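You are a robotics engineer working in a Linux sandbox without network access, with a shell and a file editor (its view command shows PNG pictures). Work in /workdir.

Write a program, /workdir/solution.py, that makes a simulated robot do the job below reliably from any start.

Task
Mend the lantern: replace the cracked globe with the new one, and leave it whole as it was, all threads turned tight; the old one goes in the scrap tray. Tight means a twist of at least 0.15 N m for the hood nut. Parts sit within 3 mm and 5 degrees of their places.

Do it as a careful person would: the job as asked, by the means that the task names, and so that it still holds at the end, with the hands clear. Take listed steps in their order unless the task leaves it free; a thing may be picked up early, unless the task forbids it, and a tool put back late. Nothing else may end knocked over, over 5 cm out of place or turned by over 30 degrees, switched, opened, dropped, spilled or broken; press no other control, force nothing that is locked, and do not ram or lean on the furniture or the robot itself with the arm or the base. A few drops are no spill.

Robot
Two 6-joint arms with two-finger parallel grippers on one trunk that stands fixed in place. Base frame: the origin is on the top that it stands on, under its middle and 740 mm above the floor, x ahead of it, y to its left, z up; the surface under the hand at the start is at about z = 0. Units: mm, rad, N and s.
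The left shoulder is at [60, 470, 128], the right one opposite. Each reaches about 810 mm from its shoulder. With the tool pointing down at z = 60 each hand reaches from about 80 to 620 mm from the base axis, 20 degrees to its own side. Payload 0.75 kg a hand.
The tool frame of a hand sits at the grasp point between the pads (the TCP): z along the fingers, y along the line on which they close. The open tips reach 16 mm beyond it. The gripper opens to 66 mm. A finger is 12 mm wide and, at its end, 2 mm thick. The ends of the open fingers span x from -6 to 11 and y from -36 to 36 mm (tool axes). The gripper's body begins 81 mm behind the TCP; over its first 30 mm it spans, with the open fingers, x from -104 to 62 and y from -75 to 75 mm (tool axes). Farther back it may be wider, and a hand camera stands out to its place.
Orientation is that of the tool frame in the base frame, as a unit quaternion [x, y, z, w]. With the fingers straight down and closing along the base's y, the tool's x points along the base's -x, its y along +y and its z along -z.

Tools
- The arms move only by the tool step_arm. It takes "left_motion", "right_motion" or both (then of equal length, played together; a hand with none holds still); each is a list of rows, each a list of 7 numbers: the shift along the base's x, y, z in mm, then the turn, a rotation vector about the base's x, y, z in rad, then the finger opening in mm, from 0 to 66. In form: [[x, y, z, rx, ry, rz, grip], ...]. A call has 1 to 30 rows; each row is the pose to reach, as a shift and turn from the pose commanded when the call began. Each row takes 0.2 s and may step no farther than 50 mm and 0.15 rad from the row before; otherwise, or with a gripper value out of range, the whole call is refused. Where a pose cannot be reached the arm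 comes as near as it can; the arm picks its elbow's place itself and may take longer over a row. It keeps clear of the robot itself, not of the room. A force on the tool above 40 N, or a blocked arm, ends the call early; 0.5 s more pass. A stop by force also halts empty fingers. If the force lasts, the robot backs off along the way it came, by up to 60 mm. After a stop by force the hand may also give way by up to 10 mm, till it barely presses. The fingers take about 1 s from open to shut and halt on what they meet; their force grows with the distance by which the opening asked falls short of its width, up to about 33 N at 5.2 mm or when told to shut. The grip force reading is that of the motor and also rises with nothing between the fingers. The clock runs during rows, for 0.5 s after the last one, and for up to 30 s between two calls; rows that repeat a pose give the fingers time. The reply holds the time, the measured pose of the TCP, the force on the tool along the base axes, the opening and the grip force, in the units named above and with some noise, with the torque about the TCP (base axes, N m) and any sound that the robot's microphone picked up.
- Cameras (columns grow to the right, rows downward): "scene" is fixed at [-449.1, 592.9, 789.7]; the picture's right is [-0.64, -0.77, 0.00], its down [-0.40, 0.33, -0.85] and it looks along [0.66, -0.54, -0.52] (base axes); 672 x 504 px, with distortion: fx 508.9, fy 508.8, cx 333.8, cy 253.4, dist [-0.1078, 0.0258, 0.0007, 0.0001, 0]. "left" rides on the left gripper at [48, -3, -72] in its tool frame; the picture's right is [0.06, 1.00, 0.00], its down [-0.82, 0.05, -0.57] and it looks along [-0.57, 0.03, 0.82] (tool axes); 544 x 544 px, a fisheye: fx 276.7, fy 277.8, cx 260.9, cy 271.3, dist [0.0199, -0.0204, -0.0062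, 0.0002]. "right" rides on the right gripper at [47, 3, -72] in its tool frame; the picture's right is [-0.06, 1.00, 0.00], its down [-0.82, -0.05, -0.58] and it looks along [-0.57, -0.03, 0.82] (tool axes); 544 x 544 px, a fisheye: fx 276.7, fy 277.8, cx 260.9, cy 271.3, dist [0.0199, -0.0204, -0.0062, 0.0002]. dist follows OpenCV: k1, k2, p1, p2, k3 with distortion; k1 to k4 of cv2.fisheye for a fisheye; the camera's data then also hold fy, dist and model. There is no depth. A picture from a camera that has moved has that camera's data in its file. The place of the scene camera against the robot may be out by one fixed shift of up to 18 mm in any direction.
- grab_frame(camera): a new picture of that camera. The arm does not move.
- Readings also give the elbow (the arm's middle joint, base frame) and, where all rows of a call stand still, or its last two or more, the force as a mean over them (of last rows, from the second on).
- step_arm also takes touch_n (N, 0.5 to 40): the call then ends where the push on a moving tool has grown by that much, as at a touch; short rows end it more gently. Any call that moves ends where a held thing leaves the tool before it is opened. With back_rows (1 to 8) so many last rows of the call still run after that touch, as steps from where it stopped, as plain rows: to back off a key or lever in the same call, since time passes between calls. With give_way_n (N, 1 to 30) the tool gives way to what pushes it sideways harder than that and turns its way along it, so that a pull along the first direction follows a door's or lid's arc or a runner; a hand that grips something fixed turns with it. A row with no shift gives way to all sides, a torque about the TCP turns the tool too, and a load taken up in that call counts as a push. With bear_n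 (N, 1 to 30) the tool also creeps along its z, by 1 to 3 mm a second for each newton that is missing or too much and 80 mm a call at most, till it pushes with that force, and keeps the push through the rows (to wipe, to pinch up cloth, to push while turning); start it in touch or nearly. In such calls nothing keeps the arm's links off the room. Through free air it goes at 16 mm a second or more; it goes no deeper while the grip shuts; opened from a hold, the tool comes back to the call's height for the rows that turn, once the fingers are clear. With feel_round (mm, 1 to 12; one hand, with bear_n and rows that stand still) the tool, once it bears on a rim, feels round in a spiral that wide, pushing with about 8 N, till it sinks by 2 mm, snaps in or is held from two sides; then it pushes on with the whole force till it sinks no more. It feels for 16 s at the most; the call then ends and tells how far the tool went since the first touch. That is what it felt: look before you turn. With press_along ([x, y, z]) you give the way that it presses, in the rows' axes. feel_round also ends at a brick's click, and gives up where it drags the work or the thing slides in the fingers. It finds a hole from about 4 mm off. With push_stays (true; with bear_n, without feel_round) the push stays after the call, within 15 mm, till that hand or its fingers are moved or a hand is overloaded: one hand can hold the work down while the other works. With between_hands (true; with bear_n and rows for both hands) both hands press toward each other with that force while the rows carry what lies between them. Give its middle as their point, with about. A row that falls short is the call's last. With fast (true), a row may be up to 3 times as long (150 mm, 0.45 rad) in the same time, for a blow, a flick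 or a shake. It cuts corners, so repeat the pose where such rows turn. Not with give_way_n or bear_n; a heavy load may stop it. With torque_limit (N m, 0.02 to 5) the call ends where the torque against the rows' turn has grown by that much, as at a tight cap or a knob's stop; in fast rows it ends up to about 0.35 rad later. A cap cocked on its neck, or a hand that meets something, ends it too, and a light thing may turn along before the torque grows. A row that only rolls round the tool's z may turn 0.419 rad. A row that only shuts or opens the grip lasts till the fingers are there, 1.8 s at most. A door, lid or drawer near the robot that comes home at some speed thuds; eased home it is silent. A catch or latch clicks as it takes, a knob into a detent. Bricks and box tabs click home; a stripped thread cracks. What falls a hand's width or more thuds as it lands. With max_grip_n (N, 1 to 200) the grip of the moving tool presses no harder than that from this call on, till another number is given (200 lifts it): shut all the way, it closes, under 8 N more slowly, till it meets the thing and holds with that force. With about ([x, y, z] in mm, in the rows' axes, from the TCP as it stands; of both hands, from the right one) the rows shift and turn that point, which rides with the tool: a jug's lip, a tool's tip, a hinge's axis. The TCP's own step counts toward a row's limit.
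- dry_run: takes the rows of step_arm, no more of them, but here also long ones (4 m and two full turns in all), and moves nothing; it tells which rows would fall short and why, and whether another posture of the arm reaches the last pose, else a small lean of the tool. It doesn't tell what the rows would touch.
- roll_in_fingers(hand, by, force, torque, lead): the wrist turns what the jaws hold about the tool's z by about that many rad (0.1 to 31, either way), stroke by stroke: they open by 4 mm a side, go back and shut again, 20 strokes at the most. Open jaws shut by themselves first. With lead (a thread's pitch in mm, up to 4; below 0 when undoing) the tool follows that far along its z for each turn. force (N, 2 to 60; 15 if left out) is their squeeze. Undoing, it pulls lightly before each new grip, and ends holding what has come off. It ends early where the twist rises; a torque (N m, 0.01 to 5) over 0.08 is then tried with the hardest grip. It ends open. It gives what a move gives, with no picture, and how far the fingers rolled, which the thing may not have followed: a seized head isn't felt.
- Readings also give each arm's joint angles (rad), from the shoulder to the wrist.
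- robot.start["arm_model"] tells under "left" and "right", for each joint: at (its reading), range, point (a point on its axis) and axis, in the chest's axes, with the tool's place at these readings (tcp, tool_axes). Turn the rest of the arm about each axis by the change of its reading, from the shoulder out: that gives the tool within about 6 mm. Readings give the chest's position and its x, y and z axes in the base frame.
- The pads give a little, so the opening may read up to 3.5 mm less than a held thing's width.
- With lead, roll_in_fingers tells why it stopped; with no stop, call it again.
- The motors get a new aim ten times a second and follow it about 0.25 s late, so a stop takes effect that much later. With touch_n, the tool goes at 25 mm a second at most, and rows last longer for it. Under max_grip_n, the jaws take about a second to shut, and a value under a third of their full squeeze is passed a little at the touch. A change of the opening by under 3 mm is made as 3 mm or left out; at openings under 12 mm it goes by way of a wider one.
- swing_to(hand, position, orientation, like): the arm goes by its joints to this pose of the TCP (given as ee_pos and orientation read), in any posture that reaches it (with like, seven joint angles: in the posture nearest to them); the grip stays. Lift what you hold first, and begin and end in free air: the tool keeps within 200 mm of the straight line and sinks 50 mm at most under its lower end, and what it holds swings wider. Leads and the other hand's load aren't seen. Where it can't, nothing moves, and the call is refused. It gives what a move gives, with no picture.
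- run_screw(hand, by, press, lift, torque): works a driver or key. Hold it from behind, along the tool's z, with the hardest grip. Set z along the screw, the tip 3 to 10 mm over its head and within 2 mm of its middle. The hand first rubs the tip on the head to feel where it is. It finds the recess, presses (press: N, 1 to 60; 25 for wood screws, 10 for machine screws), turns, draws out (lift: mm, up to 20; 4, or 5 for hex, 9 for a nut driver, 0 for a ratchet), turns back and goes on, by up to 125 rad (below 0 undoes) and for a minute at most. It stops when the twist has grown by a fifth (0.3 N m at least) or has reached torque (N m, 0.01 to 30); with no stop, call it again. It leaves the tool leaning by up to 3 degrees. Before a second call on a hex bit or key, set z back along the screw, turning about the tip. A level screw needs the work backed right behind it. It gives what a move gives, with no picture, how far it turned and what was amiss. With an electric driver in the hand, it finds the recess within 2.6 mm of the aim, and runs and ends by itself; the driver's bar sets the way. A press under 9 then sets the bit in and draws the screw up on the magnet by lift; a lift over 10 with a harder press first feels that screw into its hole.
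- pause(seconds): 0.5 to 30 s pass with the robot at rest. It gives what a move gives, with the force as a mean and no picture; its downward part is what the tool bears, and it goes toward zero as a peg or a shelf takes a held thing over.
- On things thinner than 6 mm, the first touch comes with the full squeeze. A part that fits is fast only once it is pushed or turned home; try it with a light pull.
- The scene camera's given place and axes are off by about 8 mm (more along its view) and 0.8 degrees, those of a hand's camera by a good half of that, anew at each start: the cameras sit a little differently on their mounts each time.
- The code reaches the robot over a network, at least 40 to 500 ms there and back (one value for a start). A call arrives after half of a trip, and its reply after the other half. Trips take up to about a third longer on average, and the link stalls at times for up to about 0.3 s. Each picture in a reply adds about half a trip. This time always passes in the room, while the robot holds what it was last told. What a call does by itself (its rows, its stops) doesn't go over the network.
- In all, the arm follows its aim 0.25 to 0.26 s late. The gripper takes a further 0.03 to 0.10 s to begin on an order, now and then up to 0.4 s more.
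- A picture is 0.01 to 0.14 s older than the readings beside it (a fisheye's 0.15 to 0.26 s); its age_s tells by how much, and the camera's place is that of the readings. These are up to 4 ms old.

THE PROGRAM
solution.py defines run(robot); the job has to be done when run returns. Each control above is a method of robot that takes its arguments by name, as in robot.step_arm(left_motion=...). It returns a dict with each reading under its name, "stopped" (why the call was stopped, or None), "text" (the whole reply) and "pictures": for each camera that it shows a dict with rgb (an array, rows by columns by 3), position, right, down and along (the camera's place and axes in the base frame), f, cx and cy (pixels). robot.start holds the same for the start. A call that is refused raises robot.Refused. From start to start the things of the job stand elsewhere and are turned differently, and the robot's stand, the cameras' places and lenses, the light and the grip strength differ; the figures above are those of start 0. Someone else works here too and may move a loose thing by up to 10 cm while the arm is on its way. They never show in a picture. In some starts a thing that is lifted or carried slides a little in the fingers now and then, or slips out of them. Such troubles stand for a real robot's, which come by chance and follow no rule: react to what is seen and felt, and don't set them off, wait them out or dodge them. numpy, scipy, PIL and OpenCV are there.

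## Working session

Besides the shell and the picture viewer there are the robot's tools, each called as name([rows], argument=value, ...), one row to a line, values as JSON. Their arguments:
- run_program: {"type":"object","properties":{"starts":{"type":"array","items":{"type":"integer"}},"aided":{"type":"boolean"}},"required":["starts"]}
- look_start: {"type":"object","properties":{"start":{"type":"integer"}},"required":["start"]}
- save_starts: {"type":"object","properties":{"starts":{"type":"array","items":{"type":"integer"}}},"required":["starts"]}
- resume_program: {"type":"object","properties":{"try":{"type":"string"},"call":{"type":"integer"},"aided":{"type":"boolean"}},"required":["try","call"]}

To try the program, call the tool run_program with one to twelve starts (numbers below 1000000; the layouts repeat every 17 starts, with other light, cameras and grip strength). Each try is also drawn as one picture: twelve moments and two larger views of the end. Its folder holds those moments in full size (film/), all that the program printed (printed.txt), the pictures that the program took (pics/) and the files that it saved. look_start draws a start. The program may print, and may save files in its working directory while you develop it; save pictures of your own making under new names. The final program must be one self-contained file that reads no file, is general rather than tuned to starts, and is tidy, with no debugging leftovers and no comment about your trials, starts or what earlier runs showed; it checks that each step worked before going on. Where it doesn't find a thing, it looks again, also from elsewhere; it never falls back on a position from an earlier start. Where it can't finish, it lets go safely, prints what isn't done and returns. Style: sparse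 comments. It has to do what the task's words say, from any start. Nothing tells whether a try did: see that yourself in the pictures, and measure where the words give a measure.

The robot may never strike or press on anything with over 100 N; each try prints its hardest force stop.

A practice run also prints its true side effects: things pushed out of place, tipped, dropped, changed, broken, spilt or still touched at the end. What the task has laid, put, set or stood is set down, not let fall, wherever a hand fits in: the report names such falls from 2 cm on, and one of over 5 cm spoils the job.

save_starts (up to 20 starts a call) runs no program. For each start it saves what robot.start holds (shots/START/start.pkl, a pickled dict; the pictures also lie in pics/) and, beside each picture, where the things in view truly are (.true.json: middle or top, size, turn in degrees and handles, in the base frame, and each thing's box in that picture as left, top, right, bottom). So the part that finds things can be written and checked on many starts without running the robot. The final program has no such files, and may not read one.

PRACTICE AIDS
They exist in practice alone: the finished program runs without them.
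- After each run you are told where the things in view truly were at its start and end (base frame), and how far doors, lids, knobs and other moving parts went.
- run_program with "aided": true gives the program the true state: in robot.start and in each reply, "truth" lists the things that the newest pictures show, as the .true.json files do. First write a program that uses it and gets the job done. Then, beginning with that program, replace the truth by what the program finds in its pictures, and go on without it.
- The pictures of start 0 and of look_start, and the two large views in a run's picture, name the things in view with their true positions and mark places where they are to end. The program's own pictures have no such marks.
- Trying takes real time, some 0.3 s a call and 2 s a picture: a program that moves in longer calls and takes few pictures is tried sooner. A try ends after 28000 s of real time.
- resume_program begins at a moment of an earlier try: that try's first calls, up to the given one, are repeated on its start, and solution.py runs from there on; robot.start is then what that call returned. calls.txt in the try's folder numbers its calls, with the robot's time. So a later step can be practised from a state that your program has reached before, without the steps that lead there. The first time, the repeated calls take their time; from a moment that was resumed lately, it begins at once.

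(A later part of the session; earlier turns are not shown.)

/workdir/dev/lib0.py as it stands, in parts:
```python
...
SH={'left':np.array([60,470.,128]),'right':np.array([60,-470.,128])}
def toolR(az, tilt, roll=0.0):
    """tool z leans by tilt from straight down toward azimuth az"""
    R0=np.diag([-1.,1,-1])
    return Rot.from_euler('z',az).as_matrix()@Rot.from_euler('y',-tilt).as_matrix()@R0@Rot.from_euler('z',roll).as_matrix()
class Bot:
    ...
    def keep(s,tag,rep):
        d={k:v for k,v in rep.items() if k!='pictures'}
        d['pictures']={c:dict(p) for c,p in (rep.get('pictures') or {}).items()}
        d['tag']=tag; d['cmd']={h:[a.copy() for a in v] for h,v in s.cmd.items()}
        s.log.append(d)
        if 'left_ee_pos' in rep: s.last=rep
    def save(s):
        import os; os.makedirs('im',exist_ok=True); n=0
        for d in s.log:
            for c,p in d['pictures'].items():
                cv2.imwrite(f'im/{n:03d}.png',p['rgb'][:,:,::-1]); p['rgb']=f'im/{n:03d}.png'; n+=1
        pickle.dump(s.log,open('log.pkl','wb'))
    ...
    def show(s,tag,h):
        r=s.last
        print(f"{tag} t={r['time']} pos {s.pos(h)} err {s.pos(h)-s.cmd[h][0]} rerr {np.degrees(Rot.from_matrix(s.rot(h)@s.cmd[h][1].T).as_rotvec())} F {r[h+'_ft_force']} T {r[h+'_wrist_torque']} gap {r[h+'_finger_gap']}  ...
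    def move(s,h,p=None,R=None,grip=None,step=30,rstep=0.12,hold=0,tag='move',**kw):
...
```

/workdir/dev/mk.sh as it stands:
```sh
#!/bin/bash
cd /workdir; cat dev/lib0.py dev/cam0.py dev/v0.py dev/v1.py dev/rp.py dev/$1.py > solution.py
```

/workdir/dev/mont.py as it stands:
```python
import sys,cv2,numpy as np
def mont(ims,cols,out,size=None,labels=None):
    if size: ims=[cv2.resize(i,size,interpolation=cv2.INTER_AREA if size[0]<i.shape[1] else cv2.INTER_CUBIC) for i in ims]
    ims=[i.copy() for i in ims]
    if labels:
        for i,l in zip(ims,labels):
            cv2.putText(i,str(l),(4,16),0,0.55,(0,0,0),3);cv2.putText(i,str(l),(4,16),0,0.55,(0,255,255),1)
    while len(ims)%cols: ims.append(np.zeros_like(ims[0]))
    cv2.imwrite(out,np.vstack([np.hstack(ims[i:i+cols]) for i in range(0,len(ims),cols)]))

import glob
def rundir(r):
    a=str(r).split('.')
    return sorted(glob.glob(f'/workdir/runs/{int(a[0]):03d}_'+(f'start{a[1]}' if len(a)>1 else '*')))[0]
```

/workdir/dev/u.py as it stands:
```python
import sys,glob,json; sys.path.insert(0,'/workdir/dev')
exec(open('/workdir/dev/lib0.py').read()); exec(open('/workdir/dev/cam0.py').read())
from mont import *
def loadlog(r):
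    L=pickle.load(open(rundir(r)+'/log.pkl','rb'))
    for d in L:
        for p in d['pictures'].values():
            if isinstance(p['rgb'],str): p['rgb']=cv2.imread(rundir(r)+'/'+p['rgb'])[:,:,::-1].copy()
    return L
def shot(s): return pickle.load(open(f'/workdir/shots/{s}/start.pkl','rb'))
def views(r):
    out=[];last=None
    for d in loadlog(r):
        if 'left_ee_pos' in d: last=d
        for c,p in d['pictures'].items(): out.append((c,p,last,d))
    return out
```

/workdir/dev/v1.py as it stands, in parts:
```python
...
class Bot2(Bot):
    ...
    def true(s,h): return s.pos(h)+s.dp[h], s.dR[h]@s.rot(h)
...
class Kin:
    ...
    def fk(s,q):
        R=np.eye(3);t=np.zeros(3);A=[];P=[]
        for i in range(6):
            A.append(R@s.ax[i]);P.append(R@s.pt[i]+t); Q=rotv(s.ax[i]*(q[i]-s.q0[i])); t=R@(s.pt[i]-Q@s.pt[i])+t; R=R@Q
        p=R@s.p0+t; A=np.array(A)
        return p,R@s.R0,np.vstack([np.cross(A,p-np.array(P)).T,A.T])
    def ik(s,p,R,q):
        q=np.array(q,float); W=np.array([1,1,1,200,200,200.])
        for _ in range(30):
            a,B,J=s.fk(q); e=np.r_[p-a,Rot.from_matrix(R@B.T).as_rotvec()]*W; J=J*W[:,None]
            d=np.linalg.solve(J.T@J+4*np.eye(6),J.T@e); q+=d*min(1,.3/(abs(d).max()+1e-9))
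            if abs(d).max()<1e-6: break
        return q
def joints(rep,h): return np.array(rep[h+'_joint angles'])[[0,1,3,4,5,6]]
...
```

View /workdir/runs/013_start6/film.png

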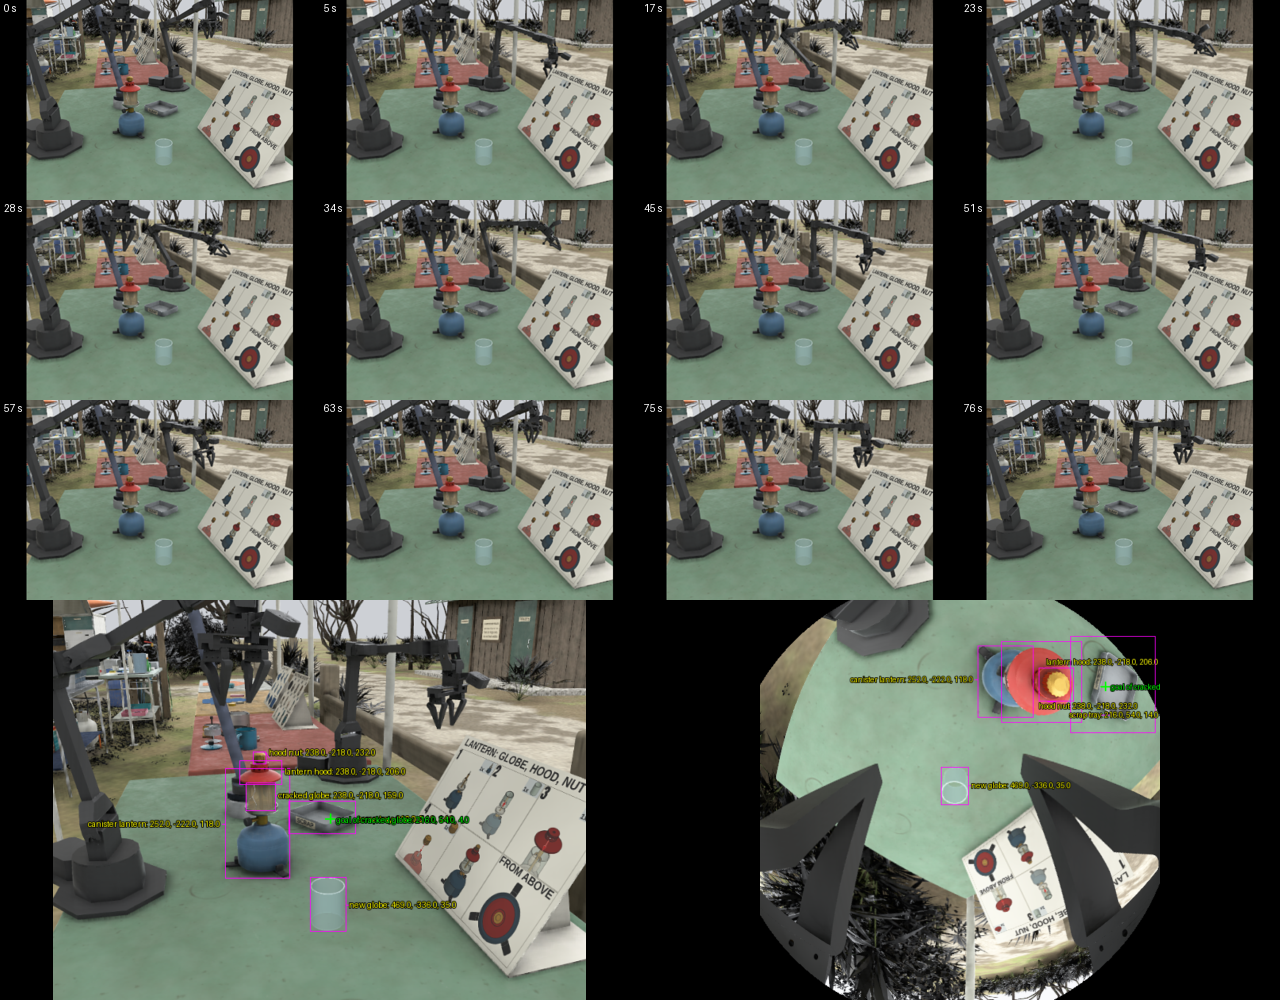

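```bash
cd /workdir; cat > dev/sag.py <<'E'
exec(open('/workdir/dev/u.py').read()); exec(open('/workdir/dev/v0.py').read()); exec(open('/workdir/dev/v1.py').read())
from scipy.optimize import least_squares
def feats(q):
    a1=q[...,1]+.197; a2=q[...,1]+q[...,2]; a3=a2+q[...,4]
    return np.sin(a1),np.sin(a2),np.sin(a3)
for s in (5,6,8):
    L=pickle.load(open(f'/workdir/runs/013_start{s}/log.pkl','rb')); K=Kin(L[0],'left'); R=[]
    qp=joints(L[0],'left')
    for e in L[1:]:
        if e['stopped'] or abs(e['left_ft_force'][2])>15: break
        R.append((e['Q'][-1],joints(e,'left'),e['Q'][-1]-qp,e['tag'])); qp=e['Q'][-1]
    Qc,Q,D=[np.array([r[i] for r in R]) for i in range(3)]; E=(Q-Qc)*1000; f1,f2,f3=feats(Qc); one=f1*0+1; tag=np.array([r[3] for r in R])
    print(s,len(R),'start',L[0]['left_ee_pos'],L[0]['left_orientation'],joints(L[0],'left'))
    for j,F in ((0,[one]),(1,[one,f1,f2,f3]),(2,[one,f2,f3]),(3,[one]),(4,[one,f3]),(5,[one])):
        k=abs(D[:,j])>.03
        X=np.column_stack([np.sign(D[:,j])]+F)[k]; c=np.linalg.lstsq(X,E[k,j],rcond=None)[0]; r=E[k,j]-X@c
        print('  j',j+1,k.sum(),c,'rms',r.std().round(2),{t:np.round(np.mean((r*X[:,0])[tag[k]==t]),1) for t in set(tag[k])})
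    if s==5:
        for r,e in zip(R,E): print(r[3],r[0],np.round(r[2]*1000),e)
E
python3 dev/sag.py
```

```text
5 53 start [301.3, 469.6, 363.5] [0.002, 1.0, 0.001, -0.009] [ 0.   -0.28  1.4  -0.    2.04 -0.  ]
  j 1 35 [-3.91 -2.72] rms 4.54 {np.str_('near'): np.float64(-1.1), np.str_('far'): np.float64(0.6)}
  j 2 40 [ -9.87  15.83  15.97 -23.28   6.03] rms 4.48 {np.str_('down'): np.float64(-0.5), np.str_('near'): np.float64(1.7), np.str_('far'): np.float64(-0.8)}
  j 3 52 [-12.47  70.9  -55.58   2.22] rms 7.24 {np.str_('down'): np.float64(2.5), np.str_('near'): np.float64(2.5), np.str_('far'): np.float64(-2.5)}
  j 4 32 [-3.54  2.96] rms 7.61 {np.str_('near'): np.float64(-0.3), np.str_('far'): np.float64(0.2)}
  j 5 52 [-3.49 -6.19  2.92] rms 7.1 {np.str_('down'): np.float64(0.9), np.str_('near'): np.float64(1.9), np.str_('far'): np.float64(-1.4)}
  j 6 34 [-3.4  -3.49] rms 7.52 {np.str_('near'): np.float64(-0.2), np.str_('far'): np.float64(0.1)}
null [ 0.   -0.28  1.4  -0.    2.04 -0.  ] [ 0.  0. -0. -0.  0. -0.] [-0.36 -0.48  0.29  0.15  0.94  0.4 ]
far [-0.33 -0.48  1.76  0.04  1.5  -0.1 ] [-329. -197.  365.   42. -535.  -98.] [ 2.16  2.36 -3.58 -3.03  7.04  2.71]
down [-0.33 -0.49  1.86  0.04  1.42 -0.1 ] [  0. -20. 100.   0. -80.  -3.] [ 0.16 -1.06  1.83 -0.38 -0.02  2.93]
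far [ 0.08  0.18  1.65 -0.04  1.32  0.1 ] [ 408.  670. -218.  -80. -103.  203.] [-1.03 -9.45 23.81 -2.05 -6.61  1.73]
near [ 0.05  0.14  1.68 -0.07  1.29  0.06] [-35. -35.  35. -35. -35. -35.] [ 2.97  7.55 13.81  2.95 -9.61  3.73]
far [ 0.01 -0.22  1.49  0.04  1.87 -0.1 ] [ -36. -357. -194.  115.  586. -165.] [ 2.39  3.2  21.2  -5.06 -9.65  6.72]
down [ 0.01 -0.24  1.59  0.04  1.79 -0.1 ] [  0. -21. 107.  -1. -85.  -3.] [ 2.38  3.56 -1.69 -2.16 -1.19  6.21]
far [ 0.09  0.32  1.01 -0.04  1.46  0.1 ] [  80.  561. -585.  -79. -326.  203.] [-3.11 -5.93 30.96  2.96 -3.21 -6.27]
near [ 0.13  0.36  0.97 -0.07  1.5   0.13] [ 35.  35. -35. -35.  35.  35.] [ -3.11  -9.93  36.96   2.96 -18.21  -7.27]
far [ 0.12 -0.03  1.72 -0.04  0.41 -0.1 ] [   -8.  -391.   747.    35. -1089.  -235.] [ 3.12 15.37 10.02 10.05 -6.44 -5.35]
down [ 0.12 -0.02  1.79 -0.05  0.32 -0.09] [ -0.  13.  69. -10. -82.  10.] [  1.12   2.44  14.77   9.7  -12.34 -12.67]
far [-0.23 -0.76  2.19  0.04  0.93 -0.1 ] [-345. -743.  403.   90.  602.  -10.] [-2.59 -0.11 -1.48  5.03 -4.26 -5.35]
near [-0.19 -0.73  2.23  0.07  0.89 -0.07] [ 35.  35.  35.  35. -35.  35.] [-12.59 -14.11   2.52   5.03   0.74 -18.35]
far [ 0.05 -1.03  2.39  0.04  0.73  0.1 ] [ 246. -299.  165.  -35. -163.  165.] [-24.52  -1.16  -0.23  28.18   1.34 -29.49]
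down [ 0.05 -1.04  2.48  0.04  0.66  0.09] [  0. -18.  89.   4. -71.  -5.] [-2.53 -7.62  0.16  5.63  7.35 -0.88]
far [ 0.04 -0.03  1.76 -0.04  0.37  0.1 ] [ -12. 1014. -725.  -83. -289.    4.] [ -0.44  -9.49  34.76   7.06 -10.32  -5.36]
near [ 0.08  0.    1.72 -0.08  0.33  0.06] [ 35.  35. -35. -35. -35. -35.] [ -7.44  -4.49  28.76  21.06  -3.32 -10.36]
far [-0.18 -0.59  2.15  0.04  0.8  -0.1 ] [-258. -598.  423.  115.  471. -165.] [-6.9   0.25  3.71 12.02 -3.81 -9.33]
down [-0.18 -0.59  2.23  0.04  0.72 -0.11] [  0.   2.  82.   4. -84.  -5.] [-7.91 -3.83  4.58 12.34  2.33 -9.25]
far [-0.04 -0.56  2.33  0.04  0.33 -0.1 ] [ 143.   31.   98.   -4. -391.    5.] [ -4.51 -14.04   6.52   5.15   7.47  -5.46]
near [-0.   -0.59  2.36  0.    0.36 -0.14] [ 35. -35.  35. -35.  35. -35.] [ -6.51  -0.04   7.52   7.15 -10.53   1.54]
far [ 0.1   0.31  1.34 -0.04  1.14 -0.1 ] [  100.   910. -1018.   -45.   772.    35.] [ -6.08 -14.55  43.44   6.96 -21.07  -7.27]
down [ 0.1   0.33  1.41 -0.04  1.06 -0.1 ] [ -0.  11.  67.  -2. -78.   4.] [-6.08 -7.61 16.08  8.61 -8.72 -8.87]
far [-0.18 -0.28  1.83 -0.04  0.81  0.1 ] [-274. -605.  418.    2. -250.  196.] [ 0.87 10.4   5.8   3.   -3.05 -8.3 ]
near [-0.21 -0.24  1.79 -0.07  0.84  0.13] [-35.  35. -35. -35.  35.  35.] [ 0.87 -6.6  25.8   5.   -9.05 -8.3 ]
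far [ 0.11 -0.09  1.53 -0.04  1.71  0.1 ] [ 325.  152. -266.   35.  864.  -35.] [ -7.46 -10.99  19.16  -2.06  -9.42   3.72]
down [ 0.11 -0.1   1.62 -0.04  1.62  0.1 ] [ -0.  -8.  92.   0. -84.   3.] [-3.46  0.81  1.81 -2.37  2.06  0.34]
far [-0.04 -0.29  2.   -0.04  0.65  0.1 ] [-152. -187.  378.   -0. -977.   -3.] [  7.06   3.97   7.54 -10.99   2.64   6.68]
near [-0.07 -0.32  2.03 -0.08  0.68  0.13] [-35. -35.  35. -35.  35.  35.] [  1.06   3.97   9.54   3.01  -9.36 -10.32]
far [-0.03 -0.18  2.14 -0.04  0.4  -0.1 ] [  41.  144.  107.   35. -286. -235.] [ -4.56 -10.52   7.69   2.05   2.99   4.64]
down [-0.03 -0.14  2.19 -0.05  0.3  -0.09] [ -0.  37.  53. -11. -90.  12.] [-4.55 -8.    6.74 14.4  -0.69 -9.43]
far [ 0.01  0.01  1.77 -0.04  1.36  0.1 ] [  41.  154. -426.   11. 1057.  188.] [ -5.15 -11.75  25.68  -2.05  -9.18  -6.27]
near [ 0.04 -0.02  1.8  -0.    1.4   0.06] [ 35. -35.  35.  35.  35. -35.] [-3.15  4.25 10.68 -4.05 -9.18  7.73]
far [-0.23 -0.    1.5   0.04  0.86  0.1 ] [-273.   17. -304.   45. -534.   35.] [ 2.58 -4.55 24.27 -2.01  0.42 -1.29]
down [-0.23 -0.01  1.58  0.04  0.78  0.09] [  0.  -3.  87.   3. -84.  -5.] [ 0.58 -1.57  8.29  1.74 -1.64 -1.52]
far [ 0.11  0.31  1.44  0.04  1.39 -0.1 ] [ 341.  321. -146.   -3.  610. -195.] [ -1.5  -11.7   32.28   1.95 -14.83   2.73]
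near [ 0.08  0.35  1.47  0.01  1.42 -0.07] [-35.  35.  35. -35.  35.  35.] [  3.5  -13.7   15.28   1.95 -14.83  -4.27]
far [-0.23  0.39  1.38 -0.04  1.38  0.1 ] [-311.   39.  -97.  -45.  -47.  165.] [  0.34 -10.47  36.9   -0.05 -12.68  -3.27]
down [-0.23  0.41  1.43 -0.04  1.3   0.1 ] [ -0.  20.  54.  -1. -74.   3.] [  0.34 -11.46  17.97  -3.35 -10.81  -1.33]
far [-0.22 -0.42  2.18  0.04  1.04 -0.1 ] [  18. -832.  746.   81. -262. -203.] [-8.27  2.97 -0.83 -0.03  2.68  6.7 ]
near [-0.25 -0.39  2.21  0.01  1.08 -0.07] [-35.  35.  35. -35.  35.  35.] [  1.73 -18.03   3.17   4.97   0.68  -6.3 ]
far [-0.2   0.36  1.29  0.04  1.49 -0.1 ] [  55.  751. -923.   35.  416.  -35.] [ -5.23 -14.34  41.47  -2.05 -19.38   2.73]
down [-0.2   0.37  1.36  0.04  1.41 -0.1 ] [  0.  11.  67.   0. -78.  -3.] [ -5.23 -11.01  16.02  -2.42  -9.33   4.89]
far [-0.32 -0.14  1.4   0.04  1.89  0.1 ] [-124. -517.   43.   -0.  474.  203.] [ 2.41  6.96 -3.01 -0.06 -5.2  -8.28]
near [-0.29 -0.18  1.43  0.08  1.92  0.06] [ 35. -35.  35.  35.  35. -35.] [-5.59  6.96 -5.01 -3.06 -3.2   1.72]
far [-0.1  -0.5   2.11 -0.04  1.53  0.1 ] [ 184. -319.  675. -115. -391.   35.] [ -4.17   3.22 -15.22   4.95  15.75  -6.3 ]
down [-0.1  -0.49  2.19 -0.04  1.45  0.1 ] [ -0.   7.  79.  -0. -86.   3.] [ -4.17 -11.    -2.84   3.23   9.52  -8.75]
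far [-0.3  -1.06  2.71 -0.04  0.71 -0.1 ] [-200. -564.  517.    0. -739. -203.] [ -1.69 -18.89  -0.26   5.14  15.3   -5.51]
near [-0.27 -1.09  2.67 -0.08  0.74 -0.14] [ 35. -35. -35. -35.  35. -35.] [-16.69 -18.89  19.74  17.14   6.3  -16.51]
far [-0.25  0.11  1.81  0.04  0.44  0.1 ] [  14. 1200. -863.  115. -302.  235.] [ -2.03 -10.43  35.42 -20.97  -9.84  12.67]
down [-0.25  0.14  1.86  0.05  0.36  0.09] [  0.  31.  49.   8. -79.  -9.] [ -2.03  -8.18  16.86 -24.2   -8.6   22.61]
far [-0.07  0.09  1.54 -0.04  1.51  0.1 ] [ 180.  -48. -319.  -88. 1153.    9.] [ -3.64   8.3   26.67  -0.05 -11.21  -3.27]
near [-0.11  0.06  1.5  -0.07  1.55  0.06] [-35. -35. -35. -35.  35. -35.] [ 2.36 10.3  21.67  2.95 -3.21  0.73]
6 36 start [300.9, 469.1, 363.1] [-0.001, 1.0, 0.002, -0.007] [ 0.01 -0.28  1.41 -0.    2.04  0.01]
  j 1 24 [-5.67 -1.82] rms 5.79 {np.str_('near'): np.float64(-1.6), np.str_('far'): np.float64(0.8)}
  j 2 26 [ -7.87 -44.24   8.19  36.59  11.18] rms 4.87 {np.str_('down'): np.float64(1.3), np.str_('near'): np.float64(2.1), np.str_('far'): np.float64(-1.1)}
  j 3 35 [-10.69  42.13 -30.54   4.63] rms 5.82 {np.str_('down'): np.float64(0.8), np.str_('near'): np.float64(-0.7), np.str_('far'): np.float64(-0.1)}
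  j 4 21 [-2.77  4.01] rms 8.24 {np.str_('near'): np.float64(-3.9), np.str_('far'): np.float64(2.4)}
  j 5 35 [-5.44 -2.64  0.04] rms 6.0 {np.str_('down'): np.float64(1.8), np.str_('near'): np.float64(-0.7), np.str_('far'): np.float64(-0.6)}
  j 6 22 [-4.64 -6.02] rms 5.79 {np.str_('near'): np.float64(2.1), np.str_('far'): np.float64(-1.2)}
8 53 start [301.0, 470.1, 363.6] [0.002, 1.0, -0.001, -0.009] [-0.   -0.28  1.4   0.    2.04 -0.01]
  j 1 35 [-2.61 -0.62] rms 3.54 {np.str_('near'): np.float64(-1.2), np.str_('far'): np.float64(0.7)}
  j 2 40 [ -9.9    3.26  15.74 -11.13   7.1 ] rms 4.81 {np.str_('down'): np.float64(-0.2), np.str_('near'): np.float64(1.5), np.str_('far'): np.float64(-0.7)}
  j 3 52 [-11.78  80.49 -64.39  -0.75] rms 7.3 {np.str_('down'): np.float64(2.1), np.str_('near'): np.float64(1.7), np.str_('far'): np.float64(-1.9)}
  j 4 32 [-0.09 -1.24] rms 4.31 {np.str_('near'): np.float64(1.0), np.str_('far'): np.float64(-0.7)}
  j 5 52 [-3.49 -8.04  6.96] rms 6.81 {np.str_('down'): np.float64(0.7), np.str_('near'): np.float64(2.2), np.str_('far'): np.float64(-1.4)}
  j 6 34 [-4.01 -0.45] rms 5.14 {np.str_('near'): np.float64(-1.1), np.str_('far'): np.float64(0.7)}
```

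```bash
cd /workdir; cat > dev/e10.py <<'E'
def run(robot):
    t0=time.time(); b=Bot(robot); h='left'; K=Kin(robot.start,h); rng=np.random.default_rng(1); Z=np.array([0,0,1.])
    def play(poses,tag):
        p0,R0=b.cmd[h]
        rows=[[*(p-p0).tolist(),*Rot.from_matrix(R@R0.T).as_rotvec().tolist(),66.] for p,R in poses]
        r=robot.step_arm(left_motion=rows); b.cmd[h]=list(poses[-1]); b.keep(tag,r); b.show(tag,h)
    try:
        for n,(d,z,tilt) in enumerate(((330,260,0),(470,255,0),(560,190,45),(300,70,0))):
            az=-.8 if z>100 else -.35; u=np.array([np.cos(az),np.sin(az),0]); v=np.cross(Z,u); P=SH[h]*[1,1,0]+u*d+Z*z; R=toolR(az,np.radians(tilt)); b.move(h,P+Z*20,R)
            for var in 'ABCD':
                for i in range(6):
                    p=P+np.r_[rng.uniform(-2.5,2.5,2),rng.uniform(-1.5,1.5)]
                    if var=='A': play([(p+Z*k,R) for k in (15,15,10,5,0,0)],f'{n}A')
                    if var=='B': play([(p+Z*15+v*6+u*6,R)]*2+[(p+Z*k,R) for k in (10,5,0,0)],f'{n}B')
                    if var=='C': play([(p+Z*15+v*6,R),(p+Z*15-v*4,R),(p+Z*12+v*3,R),(p+Z*9-v*2,R),(p+Z*6+v*1,R),(p+Z*3,R),(p,R),(p,R)],f'{n}C')
                    if var=='D':
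                        q=K.ik(p+Z*15,R,joints(b.last,h)); dq=K.ik(p,R,q)-q; lead=K.fk(q-.02*np.sign(dq+[.005,.001,0,.005,0,.005]))[:2]
                        play([lead]*2+[(p+Z*k,R) for k in (10,5,0,0)],f'{n}D')
    finally:
        b.save(); print('real',time.time()-t0)
E
bash dev/mk.sh e10; cat > dev/rep.py <<'E'
exec(open('/workdir/dev/u.py').read())
for s in sys.argv[1:]:
    L=pickle.load(open(rundir(s)+'/log.pkl','rb')); print(s)
    for t in sorted({e['tag'] for e in L if e['tag'][0].isdigit()}):
        az=-.8 if t[0]!='3' else -.35
        E=np.array([Rot.from_euler('z',-az).apply(np.array(e['left_ee_pos'])-e['cmd']['left'][0]) for e in L if e['tag']==t]); print(' ',t,'mean',E.mean(0),'sd',E.std(0,ddof=1))
E
```

```text
(no output)
```

run_program(starts=[5,11], aided=true)

```text
start 5: the program ran to its end; ended at 197 s after 100 calls; force stops 0; side effects: none; picture: runs/014_start5/film.png
truly, at the start (base frame, mm): canister lantern middle [256.0, -134.0, 118.0], turned -68.0 degrees; new globe middle [82.0, -221.0, 35.0], turned -15.0 degrees; lantern hood middle [243.0, -139.0, 206.0], turned -68.0 degrees; hood nut middle [243.0, -139.0, 232.0], turned -68.0 degrees; cracked globe middle [243.0, -139.0, 159.0], turned -68.0 degrees; scrap tray top [287.0, 79.0, 4.0], turned -122.0 degrees; leaflet middle [463.0, -509.0, 133.0], turned -93.0 degrees
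truly, at the end (base frame, mm): canister lantern middle [256.0, -134.0, 118.0], turned -68.0 degrees; new globe middle [82.0, -221.0, 35.0], turned -15.0 degrees; lantern hood middle [243.0, -139.0, 206.0], turned -68.0 degrees; hood nut middle [243.0, -139.0, 232.0], turned -68.0 degrees; cracked globe middle [243.0, -139.0, 159.0], turned -68.0 degrees; scrap tray top [287.0, 79.0, 4.0], turned -122.0 degrees; scrap tray middle [287.0, 79.0, 14.0], turned -122.0 degrees; leaflet middle [463.0, -509.0, 133.0], turned -93.0 degrees
real 157.00880885124207

start 11: the program ran to its end; ended at 195 s after 100 calls; force stops 0; side effects: none; picture: runs/014_start11/film.png
truly, at the start (base frame, mm): canister lantern middle [227.0, -193.0, 118.0], turned -13.0 degrees; new globe middle [393.0, -391.0, 35.0], turned 31.0 degrees; lantern hood middle [224.0, -206.0, 206.0], turned -13.0 degrees; hood nut middle [224.0, -206.0, 232.0], turned -13.0 degrees; cracked globe middle [224.0, -206.0, 159.0], turned -13.0 degrees; scrap tray top [158.0, 69.0, 4.0], turned -14.0 degrees; leaflet middle [519.0, -138.0, 133.0], turned -49.0 degrees
truly, at the end (base frame, mm): canister lantern middle [227.0, -193.0, 118.0], turned -13.0 degrees; new globe middle [393.0, -391.0, 35.0], turned 31.0 degrees; lantern hood middle [224.0, -206.0, 206.0], turned -13.0 degrees; hood nut middle [224.0, -206.0, 232.0], turned -13.0 degrees; cracked globe middle [224.0, -206.0, 159.0], turned -13.0 degrees; scrap tray top [158.0, 69.0, 4.0], turned -14.0 degrees; scrap tray middle [158.0, 69.0, 14.0], turned -14.0 degrees; leaflet middle [524.0, -147.0, 133.0], turned -50.0 degrees
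real 157.41358399391174
```

```bash
cd /workdir; python3 dev/rep.py 14.5 14.11
```

```text
14.5
  0A mean [ 0.42 -0.03 -1.73] sd [0.37 0.53 1.05]
  0B mean [ 1.2   0.84 -3.39] sd [0.29 0.32 0.45]
  0C mean [ 0.62 -0.27 -1.81] sd [0.54 0.27 1.49]
  0D mean [ 0.84  1.2  -3.09] sd [0.22 0.23 0.44]
  1A mean [  2.2    0.33 -11.46] sd [0.44 1.27 0.44]
  1B mean [  2.27   1.49 -11.7 ] sd [0.22 0.27 0.31]
  1C mean [  2.11   0.39 -10.79] sd [0.2  0.16 0.84]
  1D mean [  1.98   1.45 -11.42] sd [0.59 0.27 0.32]
  2A mean [-2.05 -0.38 -4.52] sd [0.17 1.07 2.44]
  2B mean [-1.47  1.44 -7.79] sd [0.26 0.33 2.07]
  2C mean [-1.81  0.7  -5.26] sd [0.51 0.28 2.44]
  2D mean [-2.33  1.57 -2.12] sd [0.49 0.36 0.54]
  3A mean [-2.3  -0.16  2.89] sd [0.3  0.9  0.37]
  3B mean [-2.36  1.15  2.84] sd [0.19 0.26 0.19]
  3C mean [-2.34  0.4   3.01] sd [0.2  0.28 0.3 ]
  3D mean [-2.24  2.01  2.66] sd [0.42 0.26 0.41]
14.11
  0A mean [ 0.52 -0.22 -1.83] sd [0.53 0.67 1.69]
  0B mean [ 2.03  0.41 -3.66] sd [0.57 0.44 0.74]
  0C mean [ 0.36 -0.49 -1.6 ] sd [0.57 0.48 1.8 ]
  0D mean [ 0.82  1.25 -3.77] sd [0.36 0.91 0.8 ]
  1A mean [  2.94   0.34 -11.34] sd [0.34 1.4  0.47]
  1B mean [  2.56   1.83 -12.73] sd [0.72 0.64 0.63]
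  1C mean [  2.63   0.46 -11.36] sd [0.13 0.95 1.51]
  1D mean [  2.42   1.56 -12.59] sd [0.29 0.84 0.57]
  2A mean [-1.55 -1.35 -6.64] sd [0.94 1.24 2.14]
  2B mean [-1.03  1.82 -9.52] sd [1.07 0.48 2.27]
  2C mean [-1.72  1.15 -5.85] sd [0.52 0.44 2.21]
  2D mean [-2.13  1.86 -2.  ] sd [0.88 0.76 1.1 ]
  3A mean [-1.83  0.08  2.71] sd [0.46 0.85 0.7 ]
  3B mean [-1.63  1.32  2.62] sd [0.89 0.49 0.9 ]
  3C mean [-1.98  0.17  2.66] sd [0.66 0.33 0.62]
  3D mean [-2.33  1.32  2.74] sd [1.34 1.5  1.04]
```

```bash
cd /workdir; python3 - <<'E'
exec(open('/workdir/dev/u.py').read())
ims=[shot(s)['pictures']['right']['rgb'][:400,:,::-1] for s in range(17)]+[shot(4)['pictures']['left']['rgb'][:400,:,::-1]]
mont(ims,5,'view/a.png',size=(380,280),labels=range(18))
for s in range(17):
    T={}
    for c in('scene','left','right'):
        for o in json.load(open(f'shots/{s}/pics/000_{c}.true.json'))['things']: T.setdefault(o['name'],o)
    o=T.get('leaflet')
    if o:
        c=np.array(o['centre'][:2]); a=np.radians(o['yaw']); R=np.array([[np.cos(a),-np.sin(a)],[np.sin(a),np.cos(a)]])
        f=lambda n:(np.array(T[n].get('centre',T[n].get('top'))[:2])-c)@R if n in T else None
        print(s,c,o['yaw'],o.get('size'),'globe',f('new globe'),'nut',f('hood nut'),'tray',f('scrap tray'))
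E
```

```text
0 [ 445. -377.] -79.0 [420.0, 193.0, 265.0] globe [-110.17 -262.81] nut [-284.33 -225.9 ] tray [-562.3  -104.63]
1 [ 419. -385.] -82.0 [420.0, 193.0, 265.0] globe [-171.77 -338.39] nut [-360.78 -116.93] tray [-570.33 -134.94]
2 [ 539. -449.] -83.0 [420.0, 193.0, 265.0] globe [-134.08 -172.95] nut [-315.9  -234.25] tray [-508.11 -199.56]
5 [ 463. -509.] -93.0 [420.0, 193.0, 265.0] globe [-267.67 -395.55] nut [-357.98 -239.06] tray [-577.98 -206.53]
7 [ 419. -326.] -81.0 [420.0, 193.0, 265.0] globe [   1.77 -218.97] nut [-214.77 -237.32] tray [-452.28 -183.51]
8 [ 523. -407.] -96.0 [420.0, 193.0, 265.0] globe [ -28.06 -373.98] nut [-197.23 -371.65] tray [-397.6  -378.63]
9 [ 519. -393.] -88.0 [420.0, 193.0, 265.0] globe [-247.01 -196.5 ] nut [-313.55 -354.27] tray [-487.98 -220.1 ]
10 [ 449. -378.] -89.0 [420.0, 193.0, 265.0] globe [-176.05 -344.98] nut [-353.01 -226.87] tray [-587.58 -142.77]
11 [ 519. -138.] -49.0 [420.0, 193.0, 265.0] globe [ 108.28 -261.08] nut [-142.22 -267.25] tray [-393.06 -136.65]
12 [ 498. -394.] -89.0 [420.0, 193.0, 265.0] globe [-138.3  -187.61] nut [-343.26 -241.05] tray [-547.16 -233.49]
13 [ 431. -435.] -101.0 [420.0, 193.0, 265.0] globe [ -69.3  -303.81] nut [-327.91 -325.55] tray [-545.77 -357.71]
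14 [ 410. -389.] -91.0 [420.0, 193.0, 265.0] globe [-209.42 -378.71] nut [-367.71 -191.45] tray [-573.35 -157.03]
15 [ 451. -486.] -85.0 [420.0, 193.0, 265.0] globe [-221.85 -229.54] nut [-360.72 -153.14] tray [-598.94 -122.26]
16 [ 592. -211.] -32.0 [420.0, 193.0, 265.0] globe [-377.18 -322.95] nut [-386.59  -68.23] tray [-595.29   52.53]
```

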